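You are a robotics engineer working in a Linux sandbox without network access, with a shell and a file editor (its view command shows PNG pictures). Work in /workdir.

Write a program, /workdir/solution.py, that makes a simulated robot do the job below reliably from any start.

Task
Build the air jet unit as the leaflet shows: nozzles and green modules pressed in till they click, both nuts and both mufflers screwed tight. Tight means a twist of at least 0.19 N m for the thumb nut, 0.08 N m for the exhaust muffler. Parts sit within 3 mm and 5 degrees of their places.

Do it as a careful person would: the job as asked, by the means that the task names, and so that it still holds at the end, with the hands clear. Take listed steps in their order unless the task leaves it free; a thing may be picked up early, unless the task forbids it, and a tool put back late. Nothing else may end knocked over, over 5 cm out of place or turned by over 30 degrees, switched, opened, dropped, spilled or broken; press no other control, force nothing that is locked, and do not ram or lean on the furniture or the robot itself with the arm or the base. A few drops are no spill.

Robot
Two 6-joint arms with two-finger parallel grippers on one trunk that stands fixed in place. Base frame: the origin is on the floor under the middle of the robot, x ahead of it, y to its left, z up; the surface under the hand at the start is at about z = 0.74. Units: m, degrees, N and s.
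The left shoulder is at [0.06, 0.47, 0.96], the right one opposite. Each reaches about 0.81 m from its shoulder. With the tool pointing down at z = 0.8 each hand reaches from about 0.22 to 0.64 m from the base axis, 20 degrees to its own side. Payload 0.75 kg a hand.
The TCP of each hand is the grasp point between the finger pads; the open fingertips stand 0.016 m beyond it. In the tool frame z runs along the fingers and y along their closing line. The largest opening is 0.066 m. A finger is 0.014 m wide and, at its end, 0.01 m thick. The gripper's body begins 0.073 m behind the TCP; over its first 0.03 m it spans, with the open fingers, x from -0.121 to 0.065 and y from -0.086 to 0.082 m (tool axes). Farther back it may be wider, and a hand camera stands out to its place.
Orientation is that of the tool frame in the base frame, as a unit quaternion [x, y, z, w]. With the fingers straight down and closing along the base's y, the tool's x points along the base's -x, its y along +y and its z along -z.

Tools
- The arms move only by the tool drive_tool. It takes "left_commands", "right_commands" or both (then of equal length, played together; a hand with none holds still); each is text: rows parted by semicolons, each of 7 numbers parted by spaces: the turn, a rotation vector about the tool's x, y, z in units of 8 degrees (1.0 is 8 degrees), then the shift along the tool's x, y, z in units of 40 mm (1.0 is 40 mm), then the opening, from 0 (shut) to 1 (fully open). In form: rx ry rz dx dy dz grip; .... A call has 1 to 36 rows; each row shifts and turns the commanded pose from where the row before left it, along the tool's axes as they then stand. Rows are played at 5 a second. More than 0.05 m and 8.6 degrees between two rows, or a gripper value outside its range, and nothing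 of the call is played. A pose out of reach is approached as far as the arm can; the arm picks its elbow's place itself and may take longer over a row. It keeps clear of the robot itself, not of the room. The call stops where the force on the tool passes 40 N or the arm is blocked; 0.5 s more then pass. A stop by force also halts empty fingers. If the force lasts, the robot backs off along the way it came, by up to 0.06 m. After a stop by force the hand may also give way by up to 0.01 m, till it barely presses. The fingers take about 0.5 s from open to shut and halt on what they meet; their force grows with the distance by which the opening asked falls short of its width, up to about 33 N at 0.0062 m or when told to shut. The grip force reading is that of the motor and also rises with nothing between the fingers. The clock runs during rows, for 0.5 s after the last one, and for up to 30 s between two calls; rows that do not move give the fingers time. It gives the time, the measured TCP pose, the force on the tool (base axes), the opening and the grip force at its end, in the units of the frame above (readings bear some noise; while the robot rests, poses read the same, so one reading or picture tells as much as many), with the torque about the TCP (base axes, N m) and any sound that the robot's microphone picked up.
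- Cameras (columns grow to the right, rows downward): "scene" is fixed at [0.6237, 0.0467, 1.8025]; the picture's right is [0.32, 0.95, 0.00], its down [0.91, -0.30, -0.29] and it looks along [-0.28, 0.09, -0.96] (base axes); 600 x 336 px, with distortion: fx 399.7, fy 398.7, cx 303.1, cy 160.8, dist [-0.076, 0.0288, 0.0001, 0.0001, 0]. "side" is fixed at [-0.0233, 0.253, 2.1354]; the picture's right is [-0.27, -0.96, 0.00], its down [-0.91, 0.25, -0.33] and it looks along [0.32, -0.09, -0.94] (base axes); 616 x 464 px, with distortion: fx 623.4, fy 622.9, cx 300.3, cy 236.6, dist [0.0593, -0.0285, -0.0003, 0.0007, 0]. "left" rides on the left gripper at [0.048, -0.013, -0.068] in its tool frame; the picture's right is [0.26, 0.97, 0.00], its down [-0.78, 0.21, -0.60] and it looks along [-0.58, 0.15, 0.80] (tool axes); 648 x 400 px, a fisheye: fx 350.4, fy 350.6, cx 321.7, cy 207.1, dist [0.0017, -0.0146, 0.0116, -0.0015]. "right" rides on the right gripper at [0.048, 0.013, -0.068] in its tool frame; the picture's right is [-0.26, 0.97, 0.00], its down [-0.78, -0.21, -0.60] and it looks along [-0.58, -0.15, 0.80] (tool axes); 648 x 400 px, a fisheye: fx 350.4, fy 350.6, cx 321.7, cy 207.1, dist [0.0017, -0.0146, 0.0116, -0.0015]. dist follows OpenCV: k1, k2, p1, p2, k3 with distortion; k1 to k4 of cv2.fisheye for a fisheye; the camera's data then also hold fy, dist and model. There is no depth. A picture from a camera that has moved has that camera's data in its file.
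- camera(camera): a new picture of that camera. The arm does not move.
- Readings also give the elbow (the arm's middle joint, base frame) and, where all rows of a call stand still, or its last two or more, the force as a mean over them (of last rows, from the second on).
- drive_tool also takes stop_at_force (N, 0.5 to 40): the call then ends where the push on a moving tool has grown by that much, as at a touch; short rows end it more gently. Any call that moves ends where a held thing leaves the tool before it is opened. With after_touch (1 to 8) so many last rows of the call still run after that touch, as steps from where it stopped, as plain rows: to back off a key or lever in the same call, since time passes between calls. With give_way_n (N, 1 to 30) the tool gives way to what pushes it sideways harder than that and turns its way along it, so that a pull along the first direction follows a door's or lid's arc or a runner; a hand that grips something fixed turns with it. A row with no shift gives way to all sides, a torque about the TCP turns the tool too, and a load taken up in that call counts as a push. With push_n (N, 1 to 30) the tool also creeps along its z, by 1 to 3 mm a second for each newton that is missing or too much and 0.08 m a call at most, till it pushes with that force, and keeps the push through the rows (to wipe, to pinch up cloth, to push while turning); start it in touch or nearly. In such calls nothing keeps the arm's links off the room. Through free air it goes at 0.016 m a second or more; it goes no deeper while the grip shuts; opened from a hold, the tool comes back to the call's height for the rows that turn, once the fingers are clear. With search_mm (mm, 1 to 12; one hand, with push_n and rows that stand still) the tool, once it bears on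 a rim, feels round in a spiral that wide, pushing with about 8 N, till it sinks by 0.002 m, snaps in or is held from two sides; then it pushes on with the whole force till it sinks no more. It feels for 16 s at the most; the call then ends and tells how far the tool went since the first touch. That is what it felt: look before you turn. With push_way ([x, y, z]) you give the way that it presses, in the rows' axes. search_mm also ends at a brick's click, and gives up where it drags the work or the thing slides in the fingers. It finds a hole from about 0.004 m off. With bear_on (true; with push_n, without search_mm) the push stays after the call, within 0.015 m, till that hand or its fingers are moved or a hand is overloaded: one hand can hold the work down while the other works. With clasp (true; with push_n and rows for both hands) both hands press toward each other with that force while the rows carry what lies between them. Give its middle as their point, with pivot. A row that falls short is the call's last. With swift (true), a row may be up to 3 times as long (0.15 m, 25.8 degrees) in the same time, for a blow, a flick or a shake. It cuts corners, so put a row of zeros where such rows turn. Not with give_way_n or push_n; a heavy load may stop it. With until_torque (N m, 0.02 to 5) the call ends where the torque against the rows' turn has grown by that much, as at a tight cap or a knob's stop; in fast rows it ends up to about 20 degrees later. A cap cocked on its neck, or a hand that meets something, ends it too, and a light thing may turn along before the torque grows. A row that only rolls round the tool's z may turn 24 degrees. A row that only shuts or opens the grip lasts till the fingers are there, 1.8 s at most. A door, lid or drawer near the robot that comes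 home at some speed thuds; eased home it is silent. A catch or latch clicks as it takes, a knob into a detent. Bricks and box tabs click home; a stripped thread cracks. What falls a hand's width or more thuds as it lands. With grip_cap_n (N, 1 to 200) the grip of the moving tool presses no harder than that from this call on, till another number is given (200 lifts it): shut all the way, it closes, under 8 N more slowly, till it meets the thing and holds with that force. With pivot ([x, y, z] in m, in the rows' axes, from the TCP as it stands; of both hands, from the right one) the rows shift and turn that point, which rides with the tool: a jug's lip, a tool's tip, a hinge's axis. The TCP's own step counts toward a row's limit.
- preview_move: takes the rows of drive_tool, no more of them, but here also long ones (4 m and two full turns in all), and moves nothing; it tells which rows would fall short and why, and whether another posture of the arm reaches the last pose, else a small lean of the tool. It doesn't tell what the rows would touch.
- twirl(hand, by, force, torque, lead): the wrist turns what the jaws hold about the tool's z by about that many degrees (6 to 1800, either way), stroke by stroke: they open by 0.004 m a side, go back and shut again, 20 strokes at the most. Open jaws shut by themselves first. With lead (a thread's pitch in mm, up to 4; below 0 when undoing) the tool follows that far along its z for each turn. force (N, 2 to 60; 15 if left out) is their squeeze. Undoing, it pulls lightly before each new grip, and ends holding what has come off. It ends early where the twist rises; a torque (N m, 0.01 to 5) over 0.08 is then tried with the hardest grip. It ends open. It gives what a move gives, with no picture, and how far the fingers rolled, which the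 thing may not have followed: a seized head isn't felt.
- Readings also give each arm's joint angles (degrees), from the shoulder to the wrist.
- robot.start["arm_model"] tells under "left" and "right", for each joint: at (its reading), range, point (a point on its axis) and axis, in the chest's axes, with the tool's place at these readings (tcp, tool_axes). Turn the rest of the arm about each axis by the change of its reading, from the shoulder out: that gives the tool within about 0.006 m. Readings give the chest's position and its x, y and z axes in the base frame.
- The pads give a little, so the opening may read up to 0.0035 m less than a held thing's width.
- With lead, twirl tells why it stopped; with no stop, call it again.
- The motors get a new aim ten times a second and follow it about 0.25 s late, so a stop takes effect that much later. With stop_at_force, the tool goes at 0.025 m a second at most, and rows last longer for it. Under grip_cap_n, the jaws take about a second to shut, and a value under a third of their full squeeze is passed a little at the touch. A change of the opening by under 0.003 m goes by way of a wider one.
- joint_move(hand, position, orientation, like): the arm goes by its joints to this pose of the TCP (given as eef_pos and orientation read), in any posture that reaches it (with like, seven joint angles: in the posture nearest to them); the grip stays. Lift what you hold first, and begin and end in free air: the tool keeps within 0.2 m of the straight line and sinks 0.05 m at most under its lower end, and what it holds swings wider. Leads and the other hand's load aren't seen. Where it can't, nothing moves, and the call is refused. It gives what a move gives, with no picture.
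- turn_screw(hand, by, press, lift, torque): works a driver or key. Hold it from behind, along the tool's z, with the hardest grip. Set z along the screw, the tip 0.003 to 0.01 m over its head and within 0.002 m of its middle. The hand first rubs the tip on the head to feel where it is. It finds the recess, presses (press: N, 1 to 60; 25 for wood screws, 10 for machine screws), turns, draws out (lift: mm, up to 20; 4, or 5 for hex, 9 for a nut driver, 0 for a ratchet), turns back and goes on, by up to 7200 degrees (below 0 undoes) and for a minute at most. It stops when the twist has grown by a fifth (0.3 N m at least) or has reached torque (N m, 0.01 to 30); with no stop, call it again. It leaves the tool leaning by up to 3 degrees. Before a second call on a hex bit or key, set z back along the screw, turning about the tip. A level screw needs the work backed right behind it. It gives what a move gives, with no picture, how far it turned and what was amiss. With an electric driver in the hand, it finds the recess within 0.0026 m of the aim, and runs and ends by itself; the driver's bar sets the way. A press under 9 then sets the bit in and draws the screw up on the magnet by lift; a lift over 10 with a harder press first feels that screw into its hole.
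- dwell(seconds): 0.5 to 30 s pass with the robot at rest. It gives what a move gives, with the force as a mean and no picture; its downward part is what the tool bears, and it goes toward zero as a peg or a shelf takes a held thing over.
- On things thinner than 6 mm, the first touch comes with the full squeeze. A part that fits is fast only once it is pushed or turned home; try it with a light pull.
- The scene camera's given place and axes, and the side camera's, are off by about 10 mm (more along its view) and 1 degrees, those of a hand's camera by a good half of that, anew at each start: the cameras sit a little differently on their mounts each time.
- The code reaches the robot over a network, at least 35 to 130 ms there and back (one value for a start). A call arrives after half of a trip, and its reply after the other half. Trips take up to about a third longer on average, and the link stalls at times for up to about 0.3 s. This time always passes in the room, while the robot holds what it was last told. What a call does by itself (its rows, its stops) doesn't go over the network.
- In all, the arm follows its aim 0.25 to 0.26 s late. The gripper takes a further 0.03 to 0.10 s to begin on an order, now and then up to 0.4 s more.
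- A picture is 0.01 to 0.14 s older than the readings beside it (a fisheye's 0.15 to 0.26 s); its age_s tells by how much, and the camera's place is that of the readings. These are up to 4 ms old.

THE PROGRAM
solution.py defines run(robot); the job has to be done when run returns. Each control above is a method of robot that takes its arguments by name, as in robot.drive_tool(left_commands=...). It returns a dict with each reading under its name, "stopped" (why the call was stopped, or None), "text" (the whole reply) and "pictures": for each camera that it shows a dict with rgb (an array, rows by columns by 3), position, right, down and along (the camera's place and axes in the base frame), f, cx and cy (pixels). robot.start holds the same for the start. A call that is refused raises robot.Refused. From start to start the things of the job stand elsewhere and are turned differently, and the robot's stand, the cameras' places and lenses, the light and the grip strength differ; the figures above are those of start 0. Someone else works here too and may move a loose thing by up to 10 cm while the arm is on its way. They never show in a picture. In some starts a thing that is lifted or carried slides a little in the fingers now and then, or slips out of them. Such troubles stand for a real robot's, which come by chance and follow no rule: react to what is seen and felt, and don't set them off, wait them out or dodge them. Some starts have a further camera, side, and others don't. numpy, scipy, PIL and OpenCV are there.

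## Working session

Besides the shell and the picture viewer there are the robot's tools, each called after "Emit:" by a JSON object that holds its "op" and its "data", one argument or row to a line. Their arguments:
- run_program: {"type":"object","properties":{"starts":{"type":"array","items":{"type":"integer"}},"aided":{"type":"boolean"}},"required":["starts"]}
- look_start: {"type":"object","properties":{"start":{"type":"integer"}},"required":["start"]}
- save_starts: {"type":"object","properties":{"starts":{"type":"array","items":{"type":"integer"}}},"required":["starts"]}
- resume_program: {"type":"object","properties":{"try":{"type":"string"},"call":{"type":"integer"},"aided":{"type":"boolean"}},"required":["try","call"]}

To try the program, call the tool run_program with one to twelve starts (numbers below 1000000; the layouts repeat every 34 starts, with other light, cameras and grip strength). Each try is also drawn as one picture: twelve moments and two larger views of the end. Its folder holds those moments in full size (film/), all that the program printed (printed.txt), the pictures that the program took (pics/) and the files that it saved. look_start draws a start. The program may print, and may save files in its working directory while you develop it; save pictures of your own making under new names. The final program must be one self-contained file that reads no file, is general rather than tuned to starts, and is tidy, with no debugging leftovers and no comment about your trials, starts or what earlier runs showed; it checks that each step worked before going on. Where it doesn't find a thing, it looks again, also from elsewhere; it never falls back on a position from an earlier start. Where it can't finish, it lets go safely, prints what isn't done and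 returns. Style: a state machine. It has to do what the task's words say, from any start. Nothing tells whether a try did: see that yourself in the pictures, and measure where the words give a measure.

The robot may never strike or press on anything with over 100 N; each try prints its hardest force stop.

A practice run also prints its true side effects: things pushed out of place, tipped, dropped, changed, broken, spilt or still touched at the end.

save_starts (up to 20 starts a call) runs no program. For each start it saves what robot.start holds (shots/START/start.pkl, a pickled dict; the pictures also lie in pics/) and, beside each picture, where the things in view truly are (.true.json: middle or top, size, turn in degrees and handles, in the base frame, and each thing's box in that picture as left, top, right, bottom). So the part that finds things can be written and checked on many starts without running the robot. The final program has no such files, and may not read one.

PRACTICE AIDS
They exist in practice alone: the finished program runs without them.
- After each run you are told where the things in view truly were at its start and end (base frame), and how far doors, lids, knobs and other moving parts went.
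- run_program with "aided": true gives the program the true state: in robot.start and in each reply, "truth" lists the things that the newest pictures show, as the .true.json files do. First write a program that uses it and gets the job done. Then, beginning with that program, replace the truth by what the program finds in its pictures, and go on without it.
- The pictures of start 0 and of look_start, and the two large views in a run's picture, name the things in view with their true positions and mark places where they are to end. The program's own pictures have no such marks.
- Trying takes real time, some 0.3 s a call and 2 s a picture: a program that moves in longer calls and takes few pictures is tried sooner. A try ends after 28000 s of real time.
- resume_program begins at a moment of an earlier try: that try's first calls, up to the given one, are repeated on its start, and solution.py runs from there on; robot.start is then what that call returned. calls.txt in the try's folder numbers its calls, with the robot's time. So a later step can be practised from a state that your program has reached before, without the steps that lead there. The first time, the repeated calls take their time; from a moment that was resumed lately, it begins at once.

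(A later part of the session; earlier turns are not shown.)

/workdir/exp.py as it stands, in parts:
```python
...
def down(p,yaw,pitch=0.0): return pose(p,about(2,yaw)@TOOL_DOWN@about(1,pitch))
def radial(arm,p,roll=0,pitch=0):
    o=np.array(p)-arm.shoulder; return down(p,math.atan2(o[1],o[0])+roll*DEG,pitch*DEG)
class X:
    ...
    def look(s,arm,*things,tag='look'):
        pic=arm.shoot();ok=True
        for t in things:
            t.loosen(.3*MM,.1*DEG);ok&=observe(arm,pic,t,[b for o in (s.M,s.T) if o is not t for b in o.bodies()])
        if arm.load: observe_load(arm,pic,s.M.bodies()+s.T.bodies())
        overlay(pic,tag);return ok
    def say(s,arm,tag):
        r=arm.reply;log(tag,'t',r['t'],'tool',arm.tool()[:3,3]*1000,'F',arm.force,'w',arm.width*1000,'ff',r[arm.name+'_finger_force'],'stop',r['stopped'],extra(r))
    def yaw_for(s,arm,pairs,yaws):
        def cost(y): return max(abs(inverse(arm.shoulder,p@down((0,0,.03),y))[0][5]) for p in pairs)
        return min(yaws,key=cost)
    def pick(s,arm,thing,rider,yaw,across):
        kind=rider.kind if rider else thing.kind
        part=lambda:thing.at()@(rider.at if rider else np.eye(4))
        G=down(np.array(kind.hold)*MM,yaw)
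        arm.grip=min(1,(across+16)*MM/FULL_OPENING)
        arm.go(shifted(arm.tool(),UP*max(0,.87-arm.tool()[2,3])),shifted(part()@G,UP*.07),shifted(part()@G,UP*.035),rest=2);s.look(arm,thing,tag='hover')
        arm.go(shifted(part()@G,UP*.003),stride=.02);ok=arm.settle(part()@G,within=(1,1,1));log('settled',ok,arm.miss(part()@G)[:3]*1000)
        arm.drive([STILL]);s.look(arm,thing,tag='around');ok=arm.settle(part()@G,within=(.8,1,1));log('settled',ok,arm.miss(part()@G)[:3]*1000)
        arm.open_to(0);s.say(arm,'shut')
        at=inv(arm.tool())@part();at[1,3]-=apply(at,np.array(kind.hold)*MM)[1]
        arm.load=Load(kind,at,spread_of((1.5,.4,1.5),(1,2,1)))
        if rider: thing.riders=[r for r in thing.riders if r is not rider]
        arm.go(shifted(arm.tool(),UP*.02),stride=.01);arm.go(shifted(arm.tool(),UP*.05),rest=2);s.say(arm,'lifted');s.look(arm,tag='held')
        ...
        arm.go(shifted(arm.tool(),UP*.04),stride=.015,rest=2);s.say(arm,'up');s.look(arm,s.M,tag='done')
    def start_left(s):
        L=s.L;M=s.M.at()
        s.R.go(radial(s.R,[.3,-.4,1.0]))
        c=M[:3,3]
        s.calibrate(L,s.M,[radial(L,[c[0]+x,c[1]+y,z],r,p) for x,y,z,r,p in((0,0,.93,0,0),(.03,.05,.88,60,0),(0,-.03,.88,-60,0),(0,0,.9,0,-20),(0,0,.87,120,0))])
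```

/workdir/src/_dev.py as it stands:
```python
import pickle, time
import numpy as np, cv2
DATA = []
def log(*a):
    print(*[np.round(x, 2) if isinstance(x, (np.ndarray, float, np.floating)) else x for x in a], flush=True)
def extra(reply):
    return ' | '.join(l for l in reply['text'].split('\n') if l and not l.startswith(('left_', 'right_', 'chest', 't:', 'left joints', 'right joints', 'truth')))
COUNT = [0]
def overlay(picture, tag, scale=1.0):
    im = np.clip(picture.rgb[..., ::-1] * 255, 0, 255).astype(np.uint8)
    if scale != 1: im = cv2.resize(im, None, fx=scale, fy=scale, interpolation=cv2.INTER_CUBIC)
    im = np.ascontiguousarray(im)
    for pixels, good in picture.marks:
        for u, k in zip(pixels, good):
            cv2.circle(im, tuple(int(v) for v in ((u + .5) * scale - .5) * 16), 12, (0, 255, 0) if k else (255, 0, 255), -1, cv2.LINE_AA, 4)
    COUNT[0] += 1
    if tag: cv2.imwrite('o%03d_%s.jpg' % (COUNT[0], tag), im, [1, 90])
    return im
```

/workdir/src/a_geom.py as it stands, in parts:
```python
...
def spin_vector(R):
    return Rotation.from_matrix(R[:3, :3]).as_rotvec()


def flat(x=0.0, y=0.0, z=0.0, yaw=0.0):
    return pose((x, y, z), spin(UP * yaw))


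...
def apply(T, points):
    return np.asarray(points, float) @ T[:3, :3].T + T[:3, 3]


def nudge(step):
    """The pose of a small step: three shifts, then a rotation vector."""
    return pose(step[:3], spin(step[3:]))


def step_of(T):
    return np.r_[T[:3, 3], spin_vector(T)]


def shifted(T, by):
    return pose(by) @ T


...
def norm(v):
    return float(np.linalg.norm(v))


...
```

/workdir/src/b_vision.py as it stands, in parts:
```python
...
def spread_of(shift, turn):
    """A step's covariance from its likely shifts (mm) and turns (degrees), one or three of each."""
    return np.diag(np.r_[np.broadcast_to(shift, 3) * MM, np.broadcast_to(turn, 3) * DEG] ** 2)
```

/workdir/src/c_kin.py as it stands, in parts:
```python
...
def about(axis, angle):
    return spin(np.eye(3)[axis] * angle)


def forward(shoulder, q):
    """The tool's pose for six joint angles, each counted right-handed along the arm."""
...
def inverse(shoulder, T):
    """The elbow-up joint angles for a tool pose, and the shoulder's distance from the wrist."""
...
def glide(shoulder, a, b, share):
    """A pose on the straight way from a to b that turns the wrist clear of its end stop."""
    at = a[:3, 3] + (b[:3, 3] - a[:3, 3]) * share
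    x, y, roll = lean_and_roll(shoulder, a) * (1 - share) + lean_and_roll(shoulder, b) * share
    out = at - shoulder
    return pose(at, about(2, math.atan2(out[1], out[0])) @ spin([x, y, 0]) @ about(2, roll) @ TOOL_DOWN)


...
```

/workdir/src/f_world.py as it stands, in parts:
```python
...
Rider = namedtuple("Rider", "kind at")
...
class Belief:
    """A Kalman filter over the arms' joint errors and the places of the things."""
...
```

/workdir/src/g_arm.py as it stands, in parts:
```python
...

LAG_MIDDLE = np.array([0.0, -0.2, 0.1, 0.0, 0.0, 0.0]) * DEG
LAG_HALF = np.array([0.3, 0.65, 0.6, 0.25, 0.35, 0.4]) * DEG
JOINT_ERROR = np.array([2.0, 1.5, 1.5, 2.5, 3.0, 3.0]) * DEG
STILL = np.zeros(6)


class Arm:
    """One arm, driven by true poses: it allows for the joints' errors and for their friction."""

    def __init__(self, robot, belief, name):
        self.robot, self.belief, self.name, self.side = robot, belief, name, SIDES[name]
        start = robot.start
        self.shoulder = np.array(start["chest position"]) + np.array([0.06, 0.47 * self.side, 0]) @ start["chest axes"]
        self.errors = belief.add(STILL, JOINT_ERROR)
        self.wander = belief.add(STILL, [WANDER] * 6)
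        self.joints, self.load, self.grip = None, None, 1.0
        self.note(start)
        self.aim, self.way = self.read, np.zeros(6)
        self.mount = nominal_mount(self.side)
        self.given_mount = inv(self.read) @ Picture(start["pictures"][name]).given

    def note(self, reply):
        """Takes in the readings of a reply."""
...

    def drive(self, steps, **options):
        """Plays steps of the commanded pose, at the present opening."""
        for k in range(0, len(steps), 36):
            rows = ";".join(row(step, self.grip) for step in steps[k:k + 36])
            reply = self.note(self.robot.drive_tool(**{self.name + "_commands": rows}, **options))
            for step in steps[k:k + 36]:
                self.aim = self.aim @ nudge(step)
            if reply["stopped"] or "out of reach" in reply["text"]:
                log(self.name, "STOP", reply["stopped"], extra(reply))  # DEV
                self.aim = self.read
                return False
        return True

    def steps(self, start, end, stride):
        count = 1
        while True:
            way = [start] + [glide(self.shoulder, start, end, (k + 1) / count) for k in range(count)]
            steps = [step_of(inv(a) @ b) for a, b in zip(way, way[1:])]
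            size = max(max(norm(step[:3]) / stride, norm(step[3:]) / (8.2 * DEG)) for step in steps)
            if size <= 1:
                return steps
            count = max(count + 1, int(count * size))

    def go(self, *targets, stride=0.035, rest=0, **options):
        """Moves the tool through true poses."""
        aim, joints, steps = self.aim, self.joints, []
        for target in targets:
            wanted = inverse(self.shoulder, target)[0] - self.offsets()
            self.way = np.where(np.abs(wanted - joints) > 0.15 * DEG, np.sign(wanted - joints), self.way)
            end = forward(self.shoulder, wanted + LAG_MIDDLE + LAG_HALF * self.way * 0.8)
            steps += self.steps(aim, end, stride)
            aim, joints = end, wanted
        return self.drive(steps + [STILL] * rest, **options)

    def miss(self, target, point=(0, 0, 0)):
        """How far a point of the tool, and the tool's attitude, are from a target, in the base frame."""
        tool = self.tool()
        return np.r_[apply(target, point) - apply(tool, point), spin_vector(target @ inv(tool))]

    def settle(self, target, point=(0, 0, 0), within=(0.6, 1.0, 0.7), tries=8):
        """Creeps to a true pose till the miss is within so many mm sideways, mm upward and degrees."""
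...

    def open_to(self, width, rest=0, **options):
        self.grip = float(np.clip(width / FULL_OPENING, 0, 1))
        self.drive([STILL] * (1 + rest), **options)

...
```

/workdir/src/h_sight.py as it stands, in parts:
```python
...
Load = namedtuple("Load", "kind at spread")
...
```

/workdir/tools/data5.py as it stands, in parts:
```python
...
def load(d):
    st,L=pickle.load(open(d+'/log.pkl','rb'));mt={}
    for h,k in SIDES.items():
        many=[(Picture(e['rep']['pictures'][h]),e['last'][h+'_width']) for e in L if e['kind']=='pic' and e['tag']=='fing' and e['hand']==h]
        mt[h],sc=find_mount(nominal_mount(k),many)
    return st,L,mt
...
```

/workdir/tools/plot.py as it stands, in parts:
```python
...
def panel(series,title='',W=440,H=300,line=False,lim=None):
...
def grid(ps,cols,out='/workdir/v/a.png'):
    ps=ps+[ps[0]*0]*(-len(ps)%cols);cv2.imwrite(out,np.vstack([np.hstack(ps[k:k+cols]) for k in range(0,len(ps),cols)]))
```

Emit:
{"op": "run_program", "data": {
  "starts": [2,31,22,3]
}}

```text
start 2: the program ran to its end; ended at 373 s after 224 calls; force stops 0; side effects: none; picture: runs/008_start2/film.png
truly, at the start (base frame, m): valve manifold middle [0.443, 0.278, 0.773], turned 164.0 degrees; solenoid valve middle [0.254, 0.305, 0.756], turned -16.0 degrees; solenoid valve middle [0.27, 0.462, 0.756], turned 111.0 degrees; solenoid valve middle [0.5, 0.497, 0.756], turned -12.0 degrees; solenoid valve middle [0.344, 0.44, 0.756], turned -158.0 degrees; clamp bar middle [0.429, 0.629, 0.745], turned -140.0 degrees; driver module middle [0.309, 0.033, 0.764], turned -89.0 degrees; air nozzle middle [0.364, 0.034, 0.763], turned -179.0 degrees; driver module middle [0.31, -0.013, 0.764], turned -89.0 degrees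; air nozzle middle [0.365, -0.012, 0.763], turned -179.0 degrees; driver module middle [0.311, -0.059, 0.764], turned -89.0 degrees; air nozzle middle [0.366, -0.058, 0.763], turned -179.0 degrees; driver module middle [0.312, -0.105, 0.764], turned -89.0 degrees; air nozzle middle [0.367, -0.104, 0.763], turned -179.0 degrees; thumb nut middle [0.423, 0.44, 0.748], turned -129.0 degrees; exhaust muffler middle [0.415, 0.012, 0.765], turned -179.0 degrees
truly, at the end (base frame, m): valve manifold middle [0.443, 0.278, 0.773], turned 164.0 degrees; solenoid valve middle [0.254, 0.305, 0.756], turned -16.0 degrees; solenoid valve middle [0.27, 0.462, 0.756], turned 111.0 degrees; solenoid valve middle [0.5, 0.497, 0.756], turned -12.0 degrees; solenoid valve middle [0.344, 0.44, 0.756], turned -158.0 degrees; clamp bar middle [0.429, 0.629, 0.745], turned -140.0 degrees; driver module middle [0.309, 0.033, 0.764], turned -89.0 degrees; air nozzle middle [0.364, 0.034, 0.763], turned -179.0 degrees; driver module middle [0.31, -0.013, 0.764], turned -89.0 degrees; air nozzle middle [0.365, -0.012, 0.763], turned -179.0 degrees; driver module middle [0.311, -0.059, 0.764], turned -89.0 degrees; air nozzle middle [0.366, -0.058, 0.763], turned -179.0 degrees; driver module middle [0.312, -0.105, 0.764], turned -89.0 degrees; air nozzle middle [0.367, -0.104, 0.763], turned -179.0 degrees; thumb nut middle [0.423, 0.44, 0.748], turned -129.0 degrees; exhaust muffler middle [0.415, 0.012, 0.765], turned -179.0 degrees
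 [-0.0016 -0.0011 -0.0008]
 [-0.0011  0.0017 -0.0059]

start 31: the program ran to its end; ended at 349 s after 220 calls; force stops 0; side effects: none; picture: runs/008_start31/film.png
truly, at the start (base frame, m): valve manifold middle [0.351, 0.303, 0.773], turned 84.0 degrees; solenoid valve middle [0.466, 0.509, 0.756], turned -176.0 degrees; solenoid valve middle [0.485, 0.618, 0.756], turned 50.0 degrees; solenoid valve middle [0.297, 0.512, 0.756], turned -60.0 degrees; solenoid valve middle [0.52, 0.266, 0.756], turned 177.0 degrees; clamp bar middle [0.469, 0.32, 0.745], turned -88.0 degrees; driver module middle [0.275, 0.007, 0.764], turned -77.0 degrees; air nozzle middle [0.329, 0.019, 0.763], turned -167.0 degrees; driver module middle [0.285, -0.038, 0.764], turned -77.0 degrees; air nozzle middle [0.339, -0.026, 0.763], turned -167.0 degrees; driver module middle [0.295, -0.083, 0.764], turned -77.0 degrees; air nozzle middle [0.349, -0.071, 0.763], turned -167.0 degrees; driver module middle [0.305, -0.128, 0.764], turned -77.0 degrees; air nozzle middle [0.359, -0.116, 0.763], turned -167.0 degrees; thumb nut middle [0.471, 0.085, 0.748], turned -179.0 degrees; exhaust muffler middle [0.382, 0.008, 0.765], turned -167.0 degrees
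truly, at the end (base frame, m): valve manifold middle [0.351, 0.303, 0.773], turned 84.0 degrees; solenoid valve middle [0.466, 0.509, 0.756], turned -176.0 degrees; solenoid valve middle [0.485, 0.618, 0.756], turned 50.0 degrees; solenoid valve middle [0.297, 0.512, 0.756], turned -60.0 degrees; solenoid valve middle [0.52, 0.266, 0.756], turned 177.0 degrees; clamp bar middle [0.469, 0.32, 0.745], turned -88.0 degrees; driver module middle [0.275, 0.007, 0.764], turned -77.0 degrees; air nozzle middle [0.329, 0.019, 0.763], turned -167.0 degrees; driver module middle [0.285, -0.038, 0.764], turned -77.0 degrees; air nozzle middle [0.339, -0.026, 0.763], turned -167.0 degrees; driver module middle [0.295, -0.083, 0.764], turned -77.0 degrees; air nozzle middle [0.349, -0.071, 0.763], turned -167.0 degrees; driver module middle [0.305, -0.128, 0.764], turned -77.0 degrees; air nozzle middle [0.359, -0.116, 0.763], turned -167.0 degrees; thumb nut middle [0.471, 0.085, 0.748], turned -179.0 degrees; exhaust muffler middle [0.382, 0.008, 0.765], turned -167.0 degrees
 [-0.0008 -0.0015 -0.0011]
 [-0.0008  0.0012 -0.0059]
left STOP None left hand out of reach, approached as far as the arm can: row 4 (row 4: the arm would meet the robot's body; short by 0.014 m and 1.0 degrees)
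left STOP None left hand out of reach, approached as far as the arm can: row 3 (row 3: the arm would meet the robot's body; short by 0.011 m and 3.0 degrees)
right STOP None right hand out of reach, approached as far as the arm can: row 6 (row 6: the arm would meet the robot's body; short by 0.006 m and 1.0 degrees)
right STOP None right hand out of reach, approached as far as the arm can: row 3 (row 3: the arm would meet the robot's body; short by 0.005 m and 1.0 degrees)

start 22: the program ran to its end; ended at 351 s after 221 calls; force stops 0; side effects: none; picture: runs/008_start22/film.png
truly, at the start (base frame, m): valve manifold middle [0.293, 0.192, 0.773], turned -92.0 degrees; solenoid valve middle [0.349, 0.431, 0.756], turned 49.0 degrees; solenoid valve middle [0.469, 0.553, 0.756], turned 163.0 degrees; solenoid valve middle [0.231, 0.431, 0.756], turned 14.0 degrees; solenoid valve middle [0.321, 0.511, 0.756], turned -135.0 degrees; clamp bar middle [0.451, 0.351, 0.745], turned -71.0 degrees; driver module middle [0.286, -0.009, 0.764], turned -102.0 degrees; air nozzle middle [0.34, -0.02, 0.763], turned 168.0 degrees; driver module middle [0.277, -0.054, 0.764], turned -102.0 degrees; air nozzle middle [0.331, -0.066, 0.763], turned 168.0 degrees; driver module middle [0.268, -0.099, 0.764], turned -102.0 degrees; air nozzle middle [0.322, -0.111, 0.763], turned 168.0 degrees; driver module middle [0.258, -0.145, 0.764], turned -102.0 degrees; air nozzle middle [0.312, -0.156, 0.763], turned 168.0 degrees; thumb nut middle [0.561, 0.286, 0.748], turned -44.0 degrees; exhaust muffler middle [0.385, -0.053, 0.765], turned 168.0 degrees
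truly, at the end (base frame, m): valve manifold middle [0.293, 0.192, 0.773], turned -92.0 degrees; solenoid valve middle [0.349, 0.431, 0.756], turned 49.0 degrees; solenoid valve middle [0.469, 0.553, 0.756], turned 163.0 degrees; solenoid valve middle [0.231, 0.431, 0.756], turned 14.0 degrees; solenoid valve middle [0.321, 0.511, 0.756], turned -135.0 degrees; clamp bar middle [0.451, 0.351, 0.745], turned -71.0 degrees; driver module middle [0.286, -0.009, 0.764], turned -102.0 degrees; air nozzle middle [0.34, -0.02, 0.763], turned 168.0 degrees; driver module middle [0.277, -0.054, 0.764], turned -102.0 degrees; air nozzle middle [0.331, -0.066, 0.763], turned 168.0 degrees; driver module middle [0.268, -0.099, 0.764], turned -102.0 degrees; air nozzle middle [0.322, -0.111, 0.763], turned 168.0 degrees; driver module middle [0.258, -0.145, 0.764], turned -102.0 degrees; air nozzle middle [0.312, -0.156, 0.763], turned 168.0 degrees; thumb nut middle [0.561, 0.286, 0.748], turned -44.0 degrees; exhaust muffler middle [0.385, -0.053, 0.765], turned 168.0 degrees
 [-0.0007 -0.0019 -0.0058]
 [-0.0005  0.0016 -0.0062]
left STOP None left hand out of reach, approached as far as the arm can: row 5 (row 5: the arm would meet the robot's body; short by 0.006 m and 1.0 degrees)
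left STOP None left hand out of reach, approached as far as the arm can: row 6 (row 6: the arm would meet the robot's body; short by 0.008 m and 1.0 degrees)

start 3: the program ran to its end; ended at 361 s after 221 calls; force stops 0; side effects: none; picture: runs/008_start3/film.png
truly, at the start (base frame, m): valve manifold middle [0.377, 0.22, 0.773], turned 107.0 degrees; solenoid valve middle [0.532, 0.449, 0.756], turned 84.0 degrees; solenoid valve middle [0.328, 0.435, 0.756], turned 175.0 degrees; solenoid valve middle [0.468, 0.5, 0.756], turned 81.0 degrees; solenoid valve middle [0.553, 0.383, 0.756], turned 140.0 degrees; clamp bar middle [0.536, 0.189, 0.745], turned 85.0 degrees; driver module middle [0.297, 0.001, 0.764], turned -97.0 degrees; air nozzle middle [0.351, -0.006, 0.763], turned 173.0 degrees; driver module middle [0.291, -0.045, 0.764], turned -97.0 degrees; air nozzle middle [0.346, -0.051, 0.763], turned 173.0 degrees; driver module middle [0.285, -0.09, 0.764], turned -97.0 degrees; air nozzle middle [0.34, -0.097, 0.763], turned 173.0 degrees; driver module middle [0.279, -0.136, 0.764], turned -97.0 degrees; air nozzle middle [0.334, -0.143, 0.763], turned 173.0 degrees; thumb nut middle [0.611, 0.172, 0.748], turned 107.0 degrees; exhaust muffler middle [0.398, -0.035, 0.765], turned 173.0 degrees
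truly, at the end (base frame, m): valve manifold middle [0.377, 0.22, 0.773], turned 107.0 degrees; solenoid valve middle [0.532, 0.449, 0.756], turned 84.0 degrees; solenoid valve middle [0.328, 0.435, 0.756], turned 175.0 degrees; solenoid valve middle [0.468, 0.5, 0.756], turned 81.0 degrees; solenoid valve middle [0.553, 0.383, 0.756], turned 140.0 degrees; clamp bar middle [0.536, 0.189, 0.745], turned 85.0 degrees; driver module middle [0.297, 0.001, 0.764], turned -97.0 degrees; air nozzle middle [0.351, -0.006, 0.763], turned 173.0 degrees; driver module middle [0.291, -0.045, 0.764], turned -97.0 degrees; air nozzle middle [0.346, -0.051, 0.763], turned 173.0 degrees; driver module middle [0.285, -0.09, 0.764], turned -97.0 degrees; air nozzle middle [0.34, -0.097, 0.763], turned 173.0 degrees; driver module middle [0.279, -0.136, 0.764], turned -97.0 degrees; air nozzle middle [0.334, -0.143, 0.763], turned 173.0 degrees; thumb nut middle [0.611, 0.172, 0.748], turned 107.0 degrees; exhaust muffler middle [0.398, -0.035, 0.765], turned 173.0 degrees
 [-0.0007 -0.0008 -0.006 ]
 [-0.0003  0.0011 -0.0063]
left STOP None left hand out of reach, approached as far as the arm can: row 6 (row 6: the arm would meet the robot's body; short by 0.005 m and 1.0 degrees)
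left STOP None left hand out of reach, approached as far as the arm can: row 2 (row 2: the arm would meet the robot's body; short by 0.009 m and 3.0 degrees)
left STOP None left hand out of reach, approached as far as the arm can: row 4 (row 4: the arm would meet the robot's body; short by 0.006 m and 1.0 degrees)
```

```bash
cd /workdir && cat > /tmp/t.py <<'E'
import sys; sys.path.insert(0,'/workdir');sys.path.insert(0,'/workdir/tools')
from exp import *
from plot import *
import glob
np.set_printoptions(linewidth=200,suppress=True,precision=2,floatmode='fixed',sign=' ')
D=[]
for k,f in enumerate(sorted(glob.glob('runs/008_*/data.pkl'))):
    for n,q,b,a in pickle.load(open(f,'rb')): D.append((2*k+(n=='right'),q,b,a))
K=np.array([d[0] for d in D]);QC,B,Q=(np.array([d[i] for d in D]) for i in (1,2,3))
lag=(QC-Q)/DEG;S=np.sign(Q-B);ok=np.abs(Q-B)>1*DEG
T=[forward(np.zeros(3),q*[0,1,1,1,1,1]) for q in Q]
wr=np.array([(t[:3,3]-t[:3,2]*.2)[0] for t in T]);tz=np.array([t[0,2] for t in T])
ps=[panel([(wr[m],lag[m,j]) for m in (ok[:,j]&(S[:,j]>0),ok[:,j]&(S[:,j]<0))],f'q{j} lag vs wrist r (up blue, down red)') for j in range(6)]
grid(ps,3)
for j in range(6):
    m=ok[:,j]&(np.abs(lag[:,j])<3);s=S[:,j]
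    X=np.c_[np.ones(len(s)),wr-.45,tz,s,s*(wr-.45),s*tz]
    c=np.linalg.lstsq(X[m],lag[m,j],rcond=None)[0];r=lag[:,j]-X@c
    print(j,c,'rms',r[m].std().round(2),'mid/start',np.array([r[m&(K==k)].mean() for k in range(8)]),'half',np.array([(r*s)[m&(K==k)].mean() for k in range(8)]))
E
python3 /tmp/t.py
```

```text
0 [ 0.07  0.22  0.04  0.27 -0.37  0.00] rms 0.3 mid/start [-0.17 -0.11  0.28  0.14  0.27  0.00 -0.05 -0.35] half [-0.09  0.01  0.00  0.04  0.01  0.03  0.02 -0.02]
1 [-1.03 -2.74 -0.21  0.70  1.32  0.05] rms 0.23 mid/start [ 0.20  0.10  0.02 -0.03 -0.16 -0.19  0.00  0.04] half [ 0.01 -0.01  0.03 -0.00  0.05 -0.04 -0.03  0.01]
2 [-0.51 -0.51 -0.12  0.47 -0.10 -0.05] rms 0.31 mid/start [-0.12 -0.06 -0.09  0.23  0.36 -0.18 -0.08 -0.07] half [-0.08  0.03  0.04  0.03 -0.05  0.00  0.03  0.01]
3 [ 0.02  0.08 -0.03  0.19  0.07 -0.02] rms 0.26 mid/start [ 0.02  0.11 -0.16  0.09 -0.02 -0.07  0.01  0.00] half [-0.01  0.03  0.00 -0.01  0.02  0.02 -0.02 -0.04]
4 [-0.02 -0.04 -0.30  0.14 -0.18  0.04] rms 0.28 mid/start [-0.07 -0.20  0.01 -0.11 -0.14  0.27  0.12  0.12] half [ 0.03 -0.01  0.00  0.01 -0.00  0.01 -0.02 -0.04]
5 [-0.08 -0.04  0.05  0.32  0.16 -0.18] rms 0.41 mid/start [-0.12  0.04  0.30  0.02 -0.40  0.23  0.14 -0.24] half [-0.02 -0.03 -0.02 -0.03  0.06  0.06 -0.03  0.00]
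```

View /workdir/v/a.png

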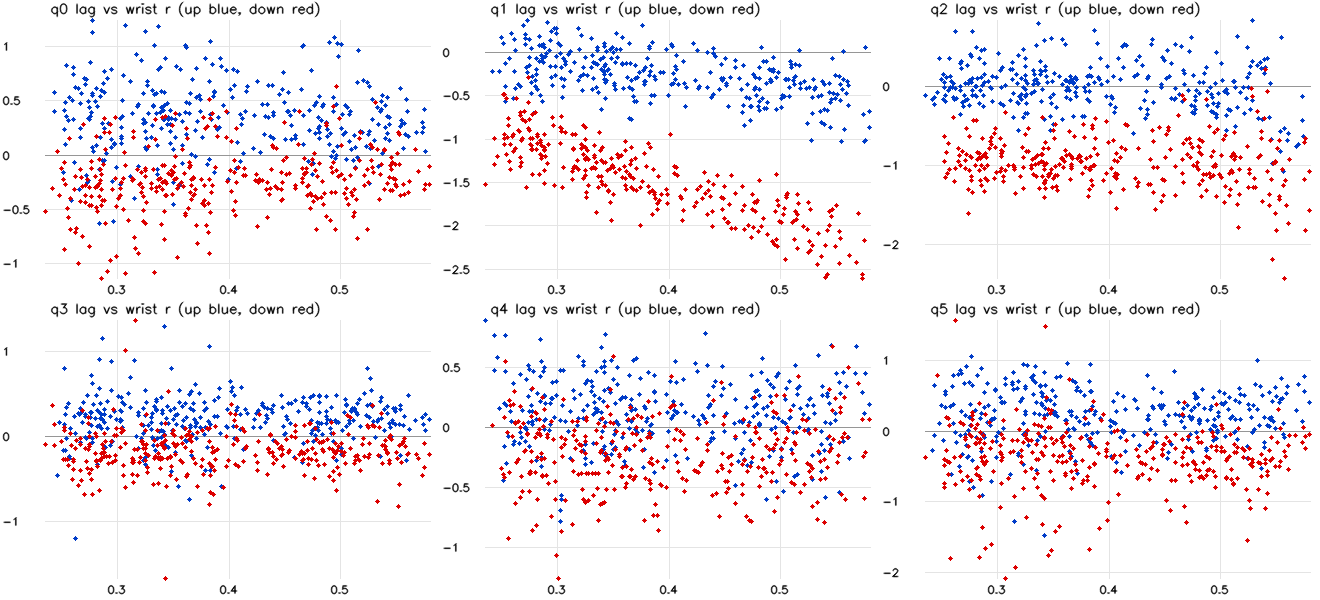

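```bash
cd /workdir && cat > solution.py <<'E'
import sys; sys.path.insert(0,'/workdir')
from exp import *
def run(robot):
    np.set_printoptions(linewidth=200,suppress=True,precision=2,floatmode='fixed',sign=' ')
    b=Belief();a=Arm(robot,b,'left')
    T=radial(a,[.42,.13,.86]);a.drive(a.steps(a.aim,T,.04)+[STILL]*5)
    def st(name,dq,rows=1,rest=0):
        q=inverse(a.shoulder,a.aim)[0]+np.array(dq)*DEG;before=a.joints;p=a.read[:3,3]
        s=step_of(inv(a.aim)@forward(a.shoulder,q))/rows
        a.drive([s]*rows+[STILL]*rest)
        print(name,'got',(a.joints-before)/DEG,'lag',(inverse(a.shoulder,a.aim)[0]-a.joints)/DEG,(a.read[:3,3]-p)*1000)
    for k in range(7): st('tiny',[0,0,0,0,.01,0])
    for k in range(10): st('small',[0,0,0,0,.1,0])
    for k in range(10): st('small rest',[0,0,0,0,.1,0],rest=4)
    for k in range(10): st('ab',[0,0,0,0,(-1)**(k+1)*.6,0])
    for k in range(8): st('q3',[0,0,0,.1,0,0],rows=5)
E
```

```text
(no output)
```

Emit:
{"op": "run_program", "data": {
  "starts": [2]
}}

```text
start 2: the program ran to its end; ended at 54 s after 46 calls; force stops 0; side effects: none; picture: runs/009_start2/film.png
truly, at the start (base frame, m): valve manifold middle [0.443, 0.278, 0.773], turned 164.0 degrees; solenoid valve middle [0.254, 0.305, 0.756], turned -16.0 degrees; solenoid valve middle [0.27, 0.462, 0.756], turned 111.0 degrees; solenoid valve middle [0.5, 0.497, 0.756], turned -12.0 degrees; solenoid valve middle [0.344, 0.44, 0.756], turned -158.0 degrees; clamp bar middle [0.429, 0.629, 0.745], turned -140.0 degrees; driver module middle [0.309, 0.033, 0.764], turned -89.0 degrees; air nozzle middle [0.364, 0.034, 0.763], turned -179.0 degrees; driver module middle [0.31, -0.013, 0.764], turned -89.0 degrees; air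 nozzle middle [0.365, -0.012, 0.763], turned -179.0 degrees; driver module middle [0.311, -0.059, 0.764], turned -89.0 degrees; air nozzle middle [0.366, -0.058, 0.763], turned -179.0 degrees; driver module middle [0.312, -0.105, 0.764], turned -89.0 degrees; air nozzle middle [0.367, -0.104, 0.763], turned -179.0 degrees; thumb nut middle [0.423, 0.44, 0.748], turned -129.0 degrees; exhaust muffler middle [0.415, 0.012, 0.765], turned -179.0 degrees
truly, at the end (base frame, m): valve manifold middle [0.443, 0.278, 0.773], turned 164.0 degrees; solenoid valve middle [0.254, 0.305, 0.756], turned -16.0 degrees; solenoid valve middle [0.27, 0.462, 0.756], turned 111.0 degrees; solenoid valve middle [0.5, 0.497, 0.756], turned -12.0 degrees; solenoid valve middle [0.344, 0.44, 0.756], turned -158.0 degrees; clamp bar middle [0.429, 0.629, 0.745], turned -140.0 degrees; driver module middle [0.309, 0.033, 0.764], turned -89.0 degrees; air nozzle middle [0.364, 0.034, 0.763], turned -179.0 degrees; driver module middle [0.31, -0.013, 0.764], turned -89.0 degrees; air nozzle middle [0.365, -0.012, 0.763], turned -179.0 degrees; driver module middle [0.311, -0.059, 0.764], turned -89.0 degrees; air nozzle middle [0.366, -0.058, 0.763], turned -179.0 degrees; driver module middle [0.312, -0.105, 0.764], turned -89.0 degrees; air nozzle middle [0.367, -0.104, 0.763], turned -179.0 degrees; thumb nut middle [0.423, 0.44, 0.748], turned -129.0 degrees; exhaust muffler middle [0.415, 0.012, 0.765], turned -179.0 degrees
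mall rest got [ 0.02 -0.01  0.04  0.16  0.53 -0.04] lag [-0.12 -0.56  0.37 -0.44 -0.52  0.25] [-1.00  1.90  0.00]
small rest got [-0.00  0.03 -0.05 -0.00  0.02 -0.00] lag [-0.12 -0.59  0.42 -0.44 -0.44  0.25] [ 0.10 -0.10  0.00]
small rest got [-0.02  0.01 -0.11 -0.09  0.32  0.01] lag [-0.10 -0.60  0.53 -0.34 -0.66  0.23] [-0.70  0.00  0.50]
small rest got [-0.00  0.02 -0.05 -0.00  0.04 -0.00] lag [-0.10 -0.62  0.59 -0.34 -0.59  0.23] [ 0.10 -0.10  0.10]
small rest got [-0.01  0.01 -0.02 -0.00  0.01 -0.01] lag [-0.09 -0.63  0.61 -0.34 -0.50  0.24] [ 0.00 -0.10  0.00]
ab got [ 0.02 -0.03  0.02  0.05 -0.71  0.00] lag [-0.11 -0.59  0.59 -0.39 -0.39  0.24] [ 2.00 -1.40  0.10]
ab got [-0.02  0.02 -0.02  0.02  0.87  0.02] lag [-0.10 -0.62  0.60 -0.41 -0.66  0.22] [-2.20  2.00  0.00]
ab got [ 0.02 -0.01  0.04 -0.07 -0.18  0.01] lag [-0.12 -0.60  0.56 -0.35 -1.08  0.21] [ 0.30 -0.30 -0.10]
ab got [-0.04 -0.04  0.05  0.09 -0.22 -0.07] lag [-0.09 -0.56  0.51 -0.43 -0.26  0.28] [ 0.40 -0.40  0.10]
ab got [-0.01  0.01 -0.02 -0.00  0.01 -0.01] lag [-0.08 -0.57  0.54 -0.43 -0.87  0.29] [ 0.00 -0.10  0.00]
ab got [ 0.01  0.04 -0.07 -0.16  0.09  0.07] lag [-0.09 -0.61  0.61 -0.28 -0.37  0.22] [-0.30 -0.30  0.00]
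ab got [-0.02  0.11 -0.18 -0.00  0.07 -0.02] lag [-0.07 -0.73  0.79 -0.28 -1.04  0.24] [ 0.30 -0.50 -0.10]
ab got [ 0.01 -0.00  0.00 -0.11 -0.04  0.05] lag [-0.08 -0.72  0.79 -0.16 -0.39  0.19] [-0.10 -0.30  0.00]
ab got [ 0.03 -0.09  0.18 -0.02 -0.34 -0.07] lag [-0.11 -0.63  0.60 -0.14 -0.65  0.25] [ 0.40 -0.10 -0.10]
ab got [ 0.01  0.04 -0.05  0.21  0.45  0.08] lag [-0.12 -0.68  0.65 -0.35 -0.50  0.17] [-0.50  1.50 -0.10]
q3 got [ 0.00  0.00  0.00  0.00  0.00  0.00] lag [-0.12 -0.68  0.65 -0.25 -0.50  0.17] [ 0.00  0.00  0.00]
q3 got [-0.01  0.05 -0.06 -0.00  0.02 -0.01] lag [-0.11 -0.72  0.71 -0.15 -0.52  0.18] [ 0.10 -0.20 -0.10]
q3 got [ 0.01 -0.02  0.08  0.00 -0.06  0.01] lag [-0.12 -0.70  0.63 -0.05 -0.46  0.17] [-0.10  0.20 -0.20]
q3 got [-0.04 -0.04  0.10  0.55 -0.10 -0.03] lag [-0.08 -0.66  0.53 -0.49 -0.36  0.20] [ 0.90  1.10 -0.10]
q3 got [-0.00  0.01  0.01  0.00 -0.01  0.15] lag [-0.08 -0.67  0.53 -0.40 -0.34  0.05] [ 0.00  0.00 -0.10]
q3 got [ 0.00  0.00  0.00  0.00  0.00  0.00] lag [-0.08 -0.67  0.53 -0.30 -0.34  0.05] [ 0.00  0.00  0.00]
q3 got [ 0.02  0.08 -0.15 -0.04  0.17  0.15] lag [-0.10 -0.75  0.67 -0.16 -0.51 -0.09] [ 0.10  0.00  0.00]
q3 got [ 0.01 -0.01  0.03  0.00 -0.02  0.01] lag [-0.11 -0.74  0.64 -0.06 -0.49 -0.10] [ 0.00  0.10 -0.10]
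```

```bash
cd /workdir && head -23 runs/009_start2/printed.txt | cut -c1-150
```

```text
tiny got [-0.00  0.09 -0.13 -0.00  0.03 -0.00] lag [-0.30  0.14 -0.41 -0.07 -0.48  0.04] [ 0.30 -0.30 -0.20]
tiny got [-0.01  0.05 -0.06 -0.00  0.02 -0.01] lag [-0.29  0.09 -0.35 -0.07 -0.49  0.05] [ 0.10 -0.20 -0.10]
tiny got [-0.01  0.06  0.02 -0.00 -0.08 -0.01] lag [-0.28  0.03 -0.36 -0.07 -0.40  0.06] [ 0.00 -0.10 -0.60]
tiny got [ 0.00  0.21 -0.44  0.05  0.12  0.09] lag [-0.28 -0.18  0.08 -0.12 -0.51 -0.03] [ 1.30 -1.00  0.30]
tiny got [-0.01  0.01 -0.02 -0.00  0.01 -0.01] lag [-0.27 -0.20  0.10 -0.12 -0.51 -0.02] [ 0.00 -0.10  0.00]
tiny got [-0.00  0.02 -0.05 -0.00  0.04 -0.00] lag [-0.27 -0.22  0.15 -0.12 -0.54 -0.02] [ 0.10 -0.10  0.10]
tiny got [-0.00  0.03 -0.05 -0.00  0.02 -0.00] lag [-0.27 -0.24  0.20 -0.12 -0.55 -0.02] [ 0.10 -0.10  0.00]
small got [-0.01  0.01 -0.02 -0.00  0.01 -0.01] lag [-0.26 -0.25  0.23 -0.12 -0.46 -0.01] [ 0.00 -0.10  0.00]
small got [ 0.00  0.00  0.00  0.00  0.00  0.00] lag [-0.26 -0.25  0.23 -0.12 -0.36 -0.01] [ 0.00  0.00  0.00]
small got [-0.00  0.03 -0.05 -0.00  0.02 -0.00] lag [-0.26 -0.28  0.27 -0.12 -0.28 -0.01] [ 0.10 -0.10  0.00]
small got [-0.06  0.15 -0.08  0.21  0.38 -0.24] lag [-0.21 -0.43  0.36 -0.32 -0.56  0.23] [-0.70  0.90 -0.90]
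small got [-0.02 -0.04  0.08  0.05 -0.14 -0.04] lag [-0.19 -0.39  0.28 -0.37 -0.32  0.26] [ 0.10 -0.10  0.00]
small got [ 0.00 -0.01 -0.01 -0.00  0.01  0.00] lag [-0.19 -0.38  0.29 -0.37 -0.23  0.26] [ 0.00  0.00  0.10]
small got [-0.01  0.02 -0.02  0.00 -0.01  0.10] lag [-0.18 -0.40  0.30 -0.37 -0.13  0.17] [ 0.00 -0.10 -0.10]
small got [-0.00  0.05 -0.08 -0.09  0.25 -0.08] lag [-0.18 -0.45  0.38 -0.28 -0.27  0.24] [-0.60  0.10  0.00]
small got [-0.01  0.01 -0.02 -0.00  0.01 -0.01] lag [-0.17 -0.46  0.40 -0.28 -0.18  0.25] [ 0.00 -0.10  0.00]
small got [ 0.03 -0.02  0.06 -0.07 -0.19  0.06] lag [-0.20 -0.44  0.34 -0.21  0.10  0.19] [ 0.30 -0.20 -0.10]
small rest got [-0.10  0.05  0.04  0.16  0.46  0.10] lag [-0.10 -0.49  0.30 -0.37 -0.26  0.09] [-1.60  1.10 -0.60]
small rest got [ 0.00  0.01  0.01  0.00 -0.01 -0.00] lag [-0.10 -0.50  0.30 -0.37 -0.14  0.09] [ 0.00  0.00 -0.10]
small rest got [ 0.02  0.07 -0.12 -0.05  0.16  0.03] lag [-0.12 -0.57  0.42 -0.33 -0.20  0.06] [ 0.00  0.00  0.00]
small rest got [-0.02  0.01  0.01 -0.05  0.09 -0.15] lag [-0.10 -0.58  0.41 -0.28 -0.20  0.21] [-0.50  0.00 -0.10]
small rest got [ 0.00  0.00  0.00  0.00  0.00  0.00] lag [-0.10 -0.58  0.41 -0.28 -0.10  0.21] [ 0.00  0.00  0.00]
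small rest got [ 0.02 -0.01  0.04  0.16  0.53 -0.04] lag [-0.12 -0.56  0.37 -0.44 -0.52  0.25] [-1.00  1.90  0.00]
```

```bash
cd /workdir && python3 - <<'E'
s=open('src/g_arm.py').read()
a=s.index('LAG_MIDDLE');b=s.index('JOINT_ERROR')
s=s[:a]+s[b:]
s=s.replace('''STILL = np.zeros(6)
''','''STILL = np.zeros(6)


def lag(joints, way):
    """How far each joint's command must lead it, against weight and friction, to move it that way."""
    out = (about(1, joints[1]) @ (UPPER_ARM + about(1, joints[2])[:, 0] * FOREARM))[0] - 0.45
    sag = np.array([0.0, -1.03 - 2.74 * out, -0.5, 0.0, -0.05, 0.0])
    friction = np.array([0.27, 0.70 + 1.32 * out, 0.47, 0.19, 0.15, 0.3])
    return (sag + friction * way) * DEG
''')
s=s.replace("self.aim, self.way = self.read, np.zeros(6)","self.aim, self.unsure = forward(self.shoulder, self.joints + lag(self.joints, 0)), 1.0")
a=s.index('    def drive(');b=s.index('    def open_to')
s=s[:a]+'''    def drive(self, steps, **options):
        """Plays steps of the commanded pose at the present opening; False if they were cut short."""
        for k in range(0, len(steps), 36):
            rows = ";".join(row(step, self.grip) for step in steps[k:k + 36])
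            reply = self.note(self.robot.drive_tool(**{self.name + "_commands": rows}, **options))
            for step in steps[k:k + 36]:
                self.aim = self.aim @ nudge(step)
            if reply["stopped"] or "out of reach" in reply["text"] or "push_n" in options:
                log(self.name, "STOP", extra(reply))  # DEV
                self.aim, self.unsure = self.read, 1.0
                return False
        return True

    def play(self, course, ways, rest=0, free=True, **options):
        """Drives the joints along a course of angles, each led by what it needs to move its way."""
        aim, steps = self.aim, []
        for joints, way in zip(course, ways):
            end = forward(self.shoulder, joints + lag(joints, way))
            step = step_of(inv(aim) @ end)
            if norm(step[:3]) > 0.049 or norm(step[3:]) > 8.5 * DEG:
                steps.append(step / 2)
                step = step_of(inv(aim @ nudge(step / 2)) @ end)
            aim = end
            steps.append(step)
        if not self.drive(steps + [STILL] * rest, **options):
            return False
        if free:
            short = (course[-1] - self.joints) * (np.abs(ways[-1]) == 1)
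            gain = 0.45 + 0.45 * self.unsure
            self.aim = forward(self.shoulder, inverse(self.shoulder, self.aim)[0] - gain * short)
            self.unsure *= 0.5
            DATA.append((self.name, len(course), ways[-1], short))  # DEV
        return True

    def go(self, *targets, stride=0.035, **options):
        """Moves the tool in straight lines through true poses."""
        offsets, start, course = self.offsets(), self.tool(), [self.joints]
        for target in targets:
            turn = np.abs(inverse(self.shoulder, target)[0] - inverse(self.shoulder, start)[0])
            count = max(1, math.ceil(norm((target - start)[:3, 3]) / stride),
                        math.ceil(max(norm(spin_vector(inv(start) @ target)), abs(turn[5]) - abs(turn[0])) / (7.5 * DEG)))
            course += [inverse(self.shoulder, glide(self.shoulder, start, target, (k + 1) / count))[0] - offsets
                       for k in range(count)]
            start = target
        ways, way = [], np.zeros(6)
        for move in np.diff(course, axis=0):
            way = np.where(np.abs(move) > 0.05 * DEG, np.sign(move), way)
            ways.append(way)
        return self.play(course, ways[:1] + ways, **options)

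    def miss(self, target, point=(0, 0, 0)):
        """How far a point of the tool, and the tool's attitude, are from a target, in the base frame."""
        tool = self.tool()
        return np.r_[apply(target, point) - apply(tool, point), spin_vector(target @ inv(tool))]

    def settle(self, target, point=(0, 0, 0), within=(0.6, 1.2, 0.7), tries=10):
        """Creeps to a true pose till it misses by less than so many mm sideways, mm upward and degrees of roll.

        The stiff big joints go first; the last millimetres are left to the wrist.
        """
        for k in range(tries + 1):
            miss = self.miss(target, point)
            short = inverse(self.shoulder, target)[0] - self.offsets() - self.joints
            wrist_miss = self.wrist_of(target) - self.wrist_of(self.tool())
            coarse = norm(wrist_miss[:2]) > 3 * MM or abs(miss[2]) > within[1] * MM
            if not coarse and norm(miss[:2]) < within[0] * MM and abs(miss[5]) < within[2] * DEG:
                log("   settled", k, miss[:3] / MM, miss[3:] / DEG)  # DEV
                return True
            if k == tries:
                log("   unsettled", miss[:3] / MM, miss[3:] / DEG)  # DEV
                return False
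            if coarse:
                way = np.where(np.abs(short) > 0.08 * DEG, np.sign(short), 0)
            else:
                tool, joints = self.tool(), self.joints + self.offsets()
                turned = [forward(self.shoulder, joints + np.eye(6)[j] * 1e-5) for j in (3, 4, 5)]
                slope = np.array([[*(apply(T, point) - apply(tool, point))[:2], spin_vector(T @ inv(tool))[2]] for T in turned])
                short = np.r_[0, 0, 0, np.linalg.solve(slope.T * 1e5, miss[[0, 1, 5]])]
                way = np.r_[0, 0.6, 0, np.where(np.abs(short[3:]) > 0.05 * DEG, np.sign(short[3:]), 0)]
            if not self.play([self.joints + short], [way]):
                return False

    @staticmethod
    def wrist_of(tool):
        return apply(tool, (0, 0, -WRIST_TO_TCP))

'''+s[b:]
open('src/g_arm.py','w').write(s)
s=open('exp.py').read()
a=s.index('    def pick(');b=s.index('    def start_left')
s=s[:a]+'''    def pick(s,arm,thing,rider,yaw,across,tilt=0):
        kind=rider.kind if rider else thing.kind
        part=lambda:thing.at()@(rider.at if rider else np.eye(4))
        G=down(np.array(kind.hold)*MM,yaw,-tilt*DEG)
        arm.grip=min(1,(across+16)*MM/FULL_OPENING)
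        arm.go(shifted(arm.tool(),UP*max(0,.87-arm.tool()[2,3])),shifted(part()@G,UP*.07),shifted(part()@G,UP*.035),rest=2);s.look(arm,thing,tag='hover')
        arm.go(shifted(part()@G,UP*.001),stride=.012);arm.settle(part()@G,within=(1.2,1.5,1.5))
        arm.open_to(0);s.say(arm,'shut')
        at=inv(arm.tool())@part();at[1,3]-=apply(at,np.array(kind.hold)*MM)[1]
        arm.load=Load(kind,at,spread_of((1.5,.4,1.5),(1,2,1)))
        if rider: thing.riders=[r for r in thing.riders if r is not rider]
        T=arm.tool();arm.go(shifted(T,UP*.012),stride=.004,free=False);log('lift',(arm.tool()-T)[:3,3]*1000);arm.go(shifted(T,UP*.05),rest=2);s.say(arm,'lifted');s.look(arm,tag='held')
    def hover(s,arm,seat,rim,within=(.6,1.2,.7)):
        want=lambda h:shifted(s.M.at()@seat,UP*(rim+h)*MM)@inv(arm.load.at)
        arm.go(shifted(arm.tool(),UP*max(0,.87-arm.tool()[2,3])),want(45),want(12),rest=2);s.look(arm,s.M,tag='over')
        arm.go(want(3),stride=.005)
        for k in range(2):
            arm.settle(want(2.5),arm.load.at[:3,3],within)
            arm.drive([STILL]);s.look(arm,s.M,tag='near');s.where(arm,seat)
            if norm(arm.miss(want(2.5),arm.load.at[:3,3])[:2])<(within[0]+.2)*MM: break
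    def where(s,arm,seat): log('  part in seat',step_of(inv(s.M.at()@seat)@arm.tool()@arm.load.at)/np.repeat([MM,DEG],3))
    def push(s,arm,seat,rows=3,**kw):
        arm.drive([STILL]*rows,**kw);s.say(arm,'push %s'%kw);s.look(arm,s.M,tag='pushed');s.where(arm,seat)
    def release(s,arm,seat,across,up=True):
        arm.open_to((across+8)*MM,rest=1);s.say(arm,'open')
        s.M.riders.append(Rider(arm.load.kind,seat));arm.load=None
        if up: T=arm.tool();arm.go(shifted(T,UP*.045),stride=.012,rest=2);log('up',(arm.tool()-T)[:3,3]*1000);s.look(arm,s.M,tag='done')
'''+s[b:]
s=s.replace("'stop',r['stopped'],extra(r))","extra(r)[:100] if not r['stopped'] else '')")
open('exp.py','w').write(s)
s=open('src/_dev.py').read()
s=s.replace("DATA = []","DATA = []\nnp.set_printoptions(suppress=True, linewidth=200)")
open('src/_dev.py','w').write(s)
E
cat > solution.py <<'E'
import sys; sys.path.insert(0,'/workdir')
from exp import *
def run(robot):
    s=X(robot);L=s.L;s.start_left()
    near=lambda k:min((r for r in s.T.riders if r.kind is k),key=lambda r:norm((s.T.at()@r.at)[:3,3]-L.shoulder))
    for kind,seat,across,rim in((NOZZLE,UNIT_SEATS[1][1],14,10),(NOZZLE,UNIT_SEATS[2][1],14,10)):
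        r=near(kind);yaw=s.yaw_for(L,[s.T.at()@r.at,s.M.at()@seat],[90*DEG,-90*DEG])
        s.pick(L,s.T,r,yaw,across);s.hover(L,seat,rim)
        s.push(L,seat,push_n=20,search_mm=3)
        s.release(L,seat,across)
    for v,(k,seat) in zip([t for t in s.loose if t.kind is VALVE],UNIT_SEATS[4:8]):
        yaw=s.yaw_for(L,[v.at(),s.M.at()@seat],[90*DEG,-90*DEG])
        s.pick(L,v,None,yaw,24);s.hover(L,seat,6)
        s.push(L,seat,push_n=8,search_mm=3)
        s.release(L,seat,24)
    v=[t for t in s.loose if t.kind is BAR][0];seat=UNIT_SEATS[8][1]
    yaw,flip=min(((y,f) for y in (0,math.pi) for f in (0,math.pi)),key=lambda a:max(abs(inverse(L.shoulder,p@down((0,0,.03),a[0]))[0][5]) for p in (v.at(),s.M.at()@seat@flat(yaw=a[1]))))
    seat=seat@flat(yaw=flip)
    s.pick(L,v,None,yaw,18);s.hover(L,seat,22,(.5,1.2,.2))
    s.push(L,seat,push_n=8,search_mm=3)
    pickle.dump(DATA,open('data.pkl','wb'))
E
```

```text
(no output)
```

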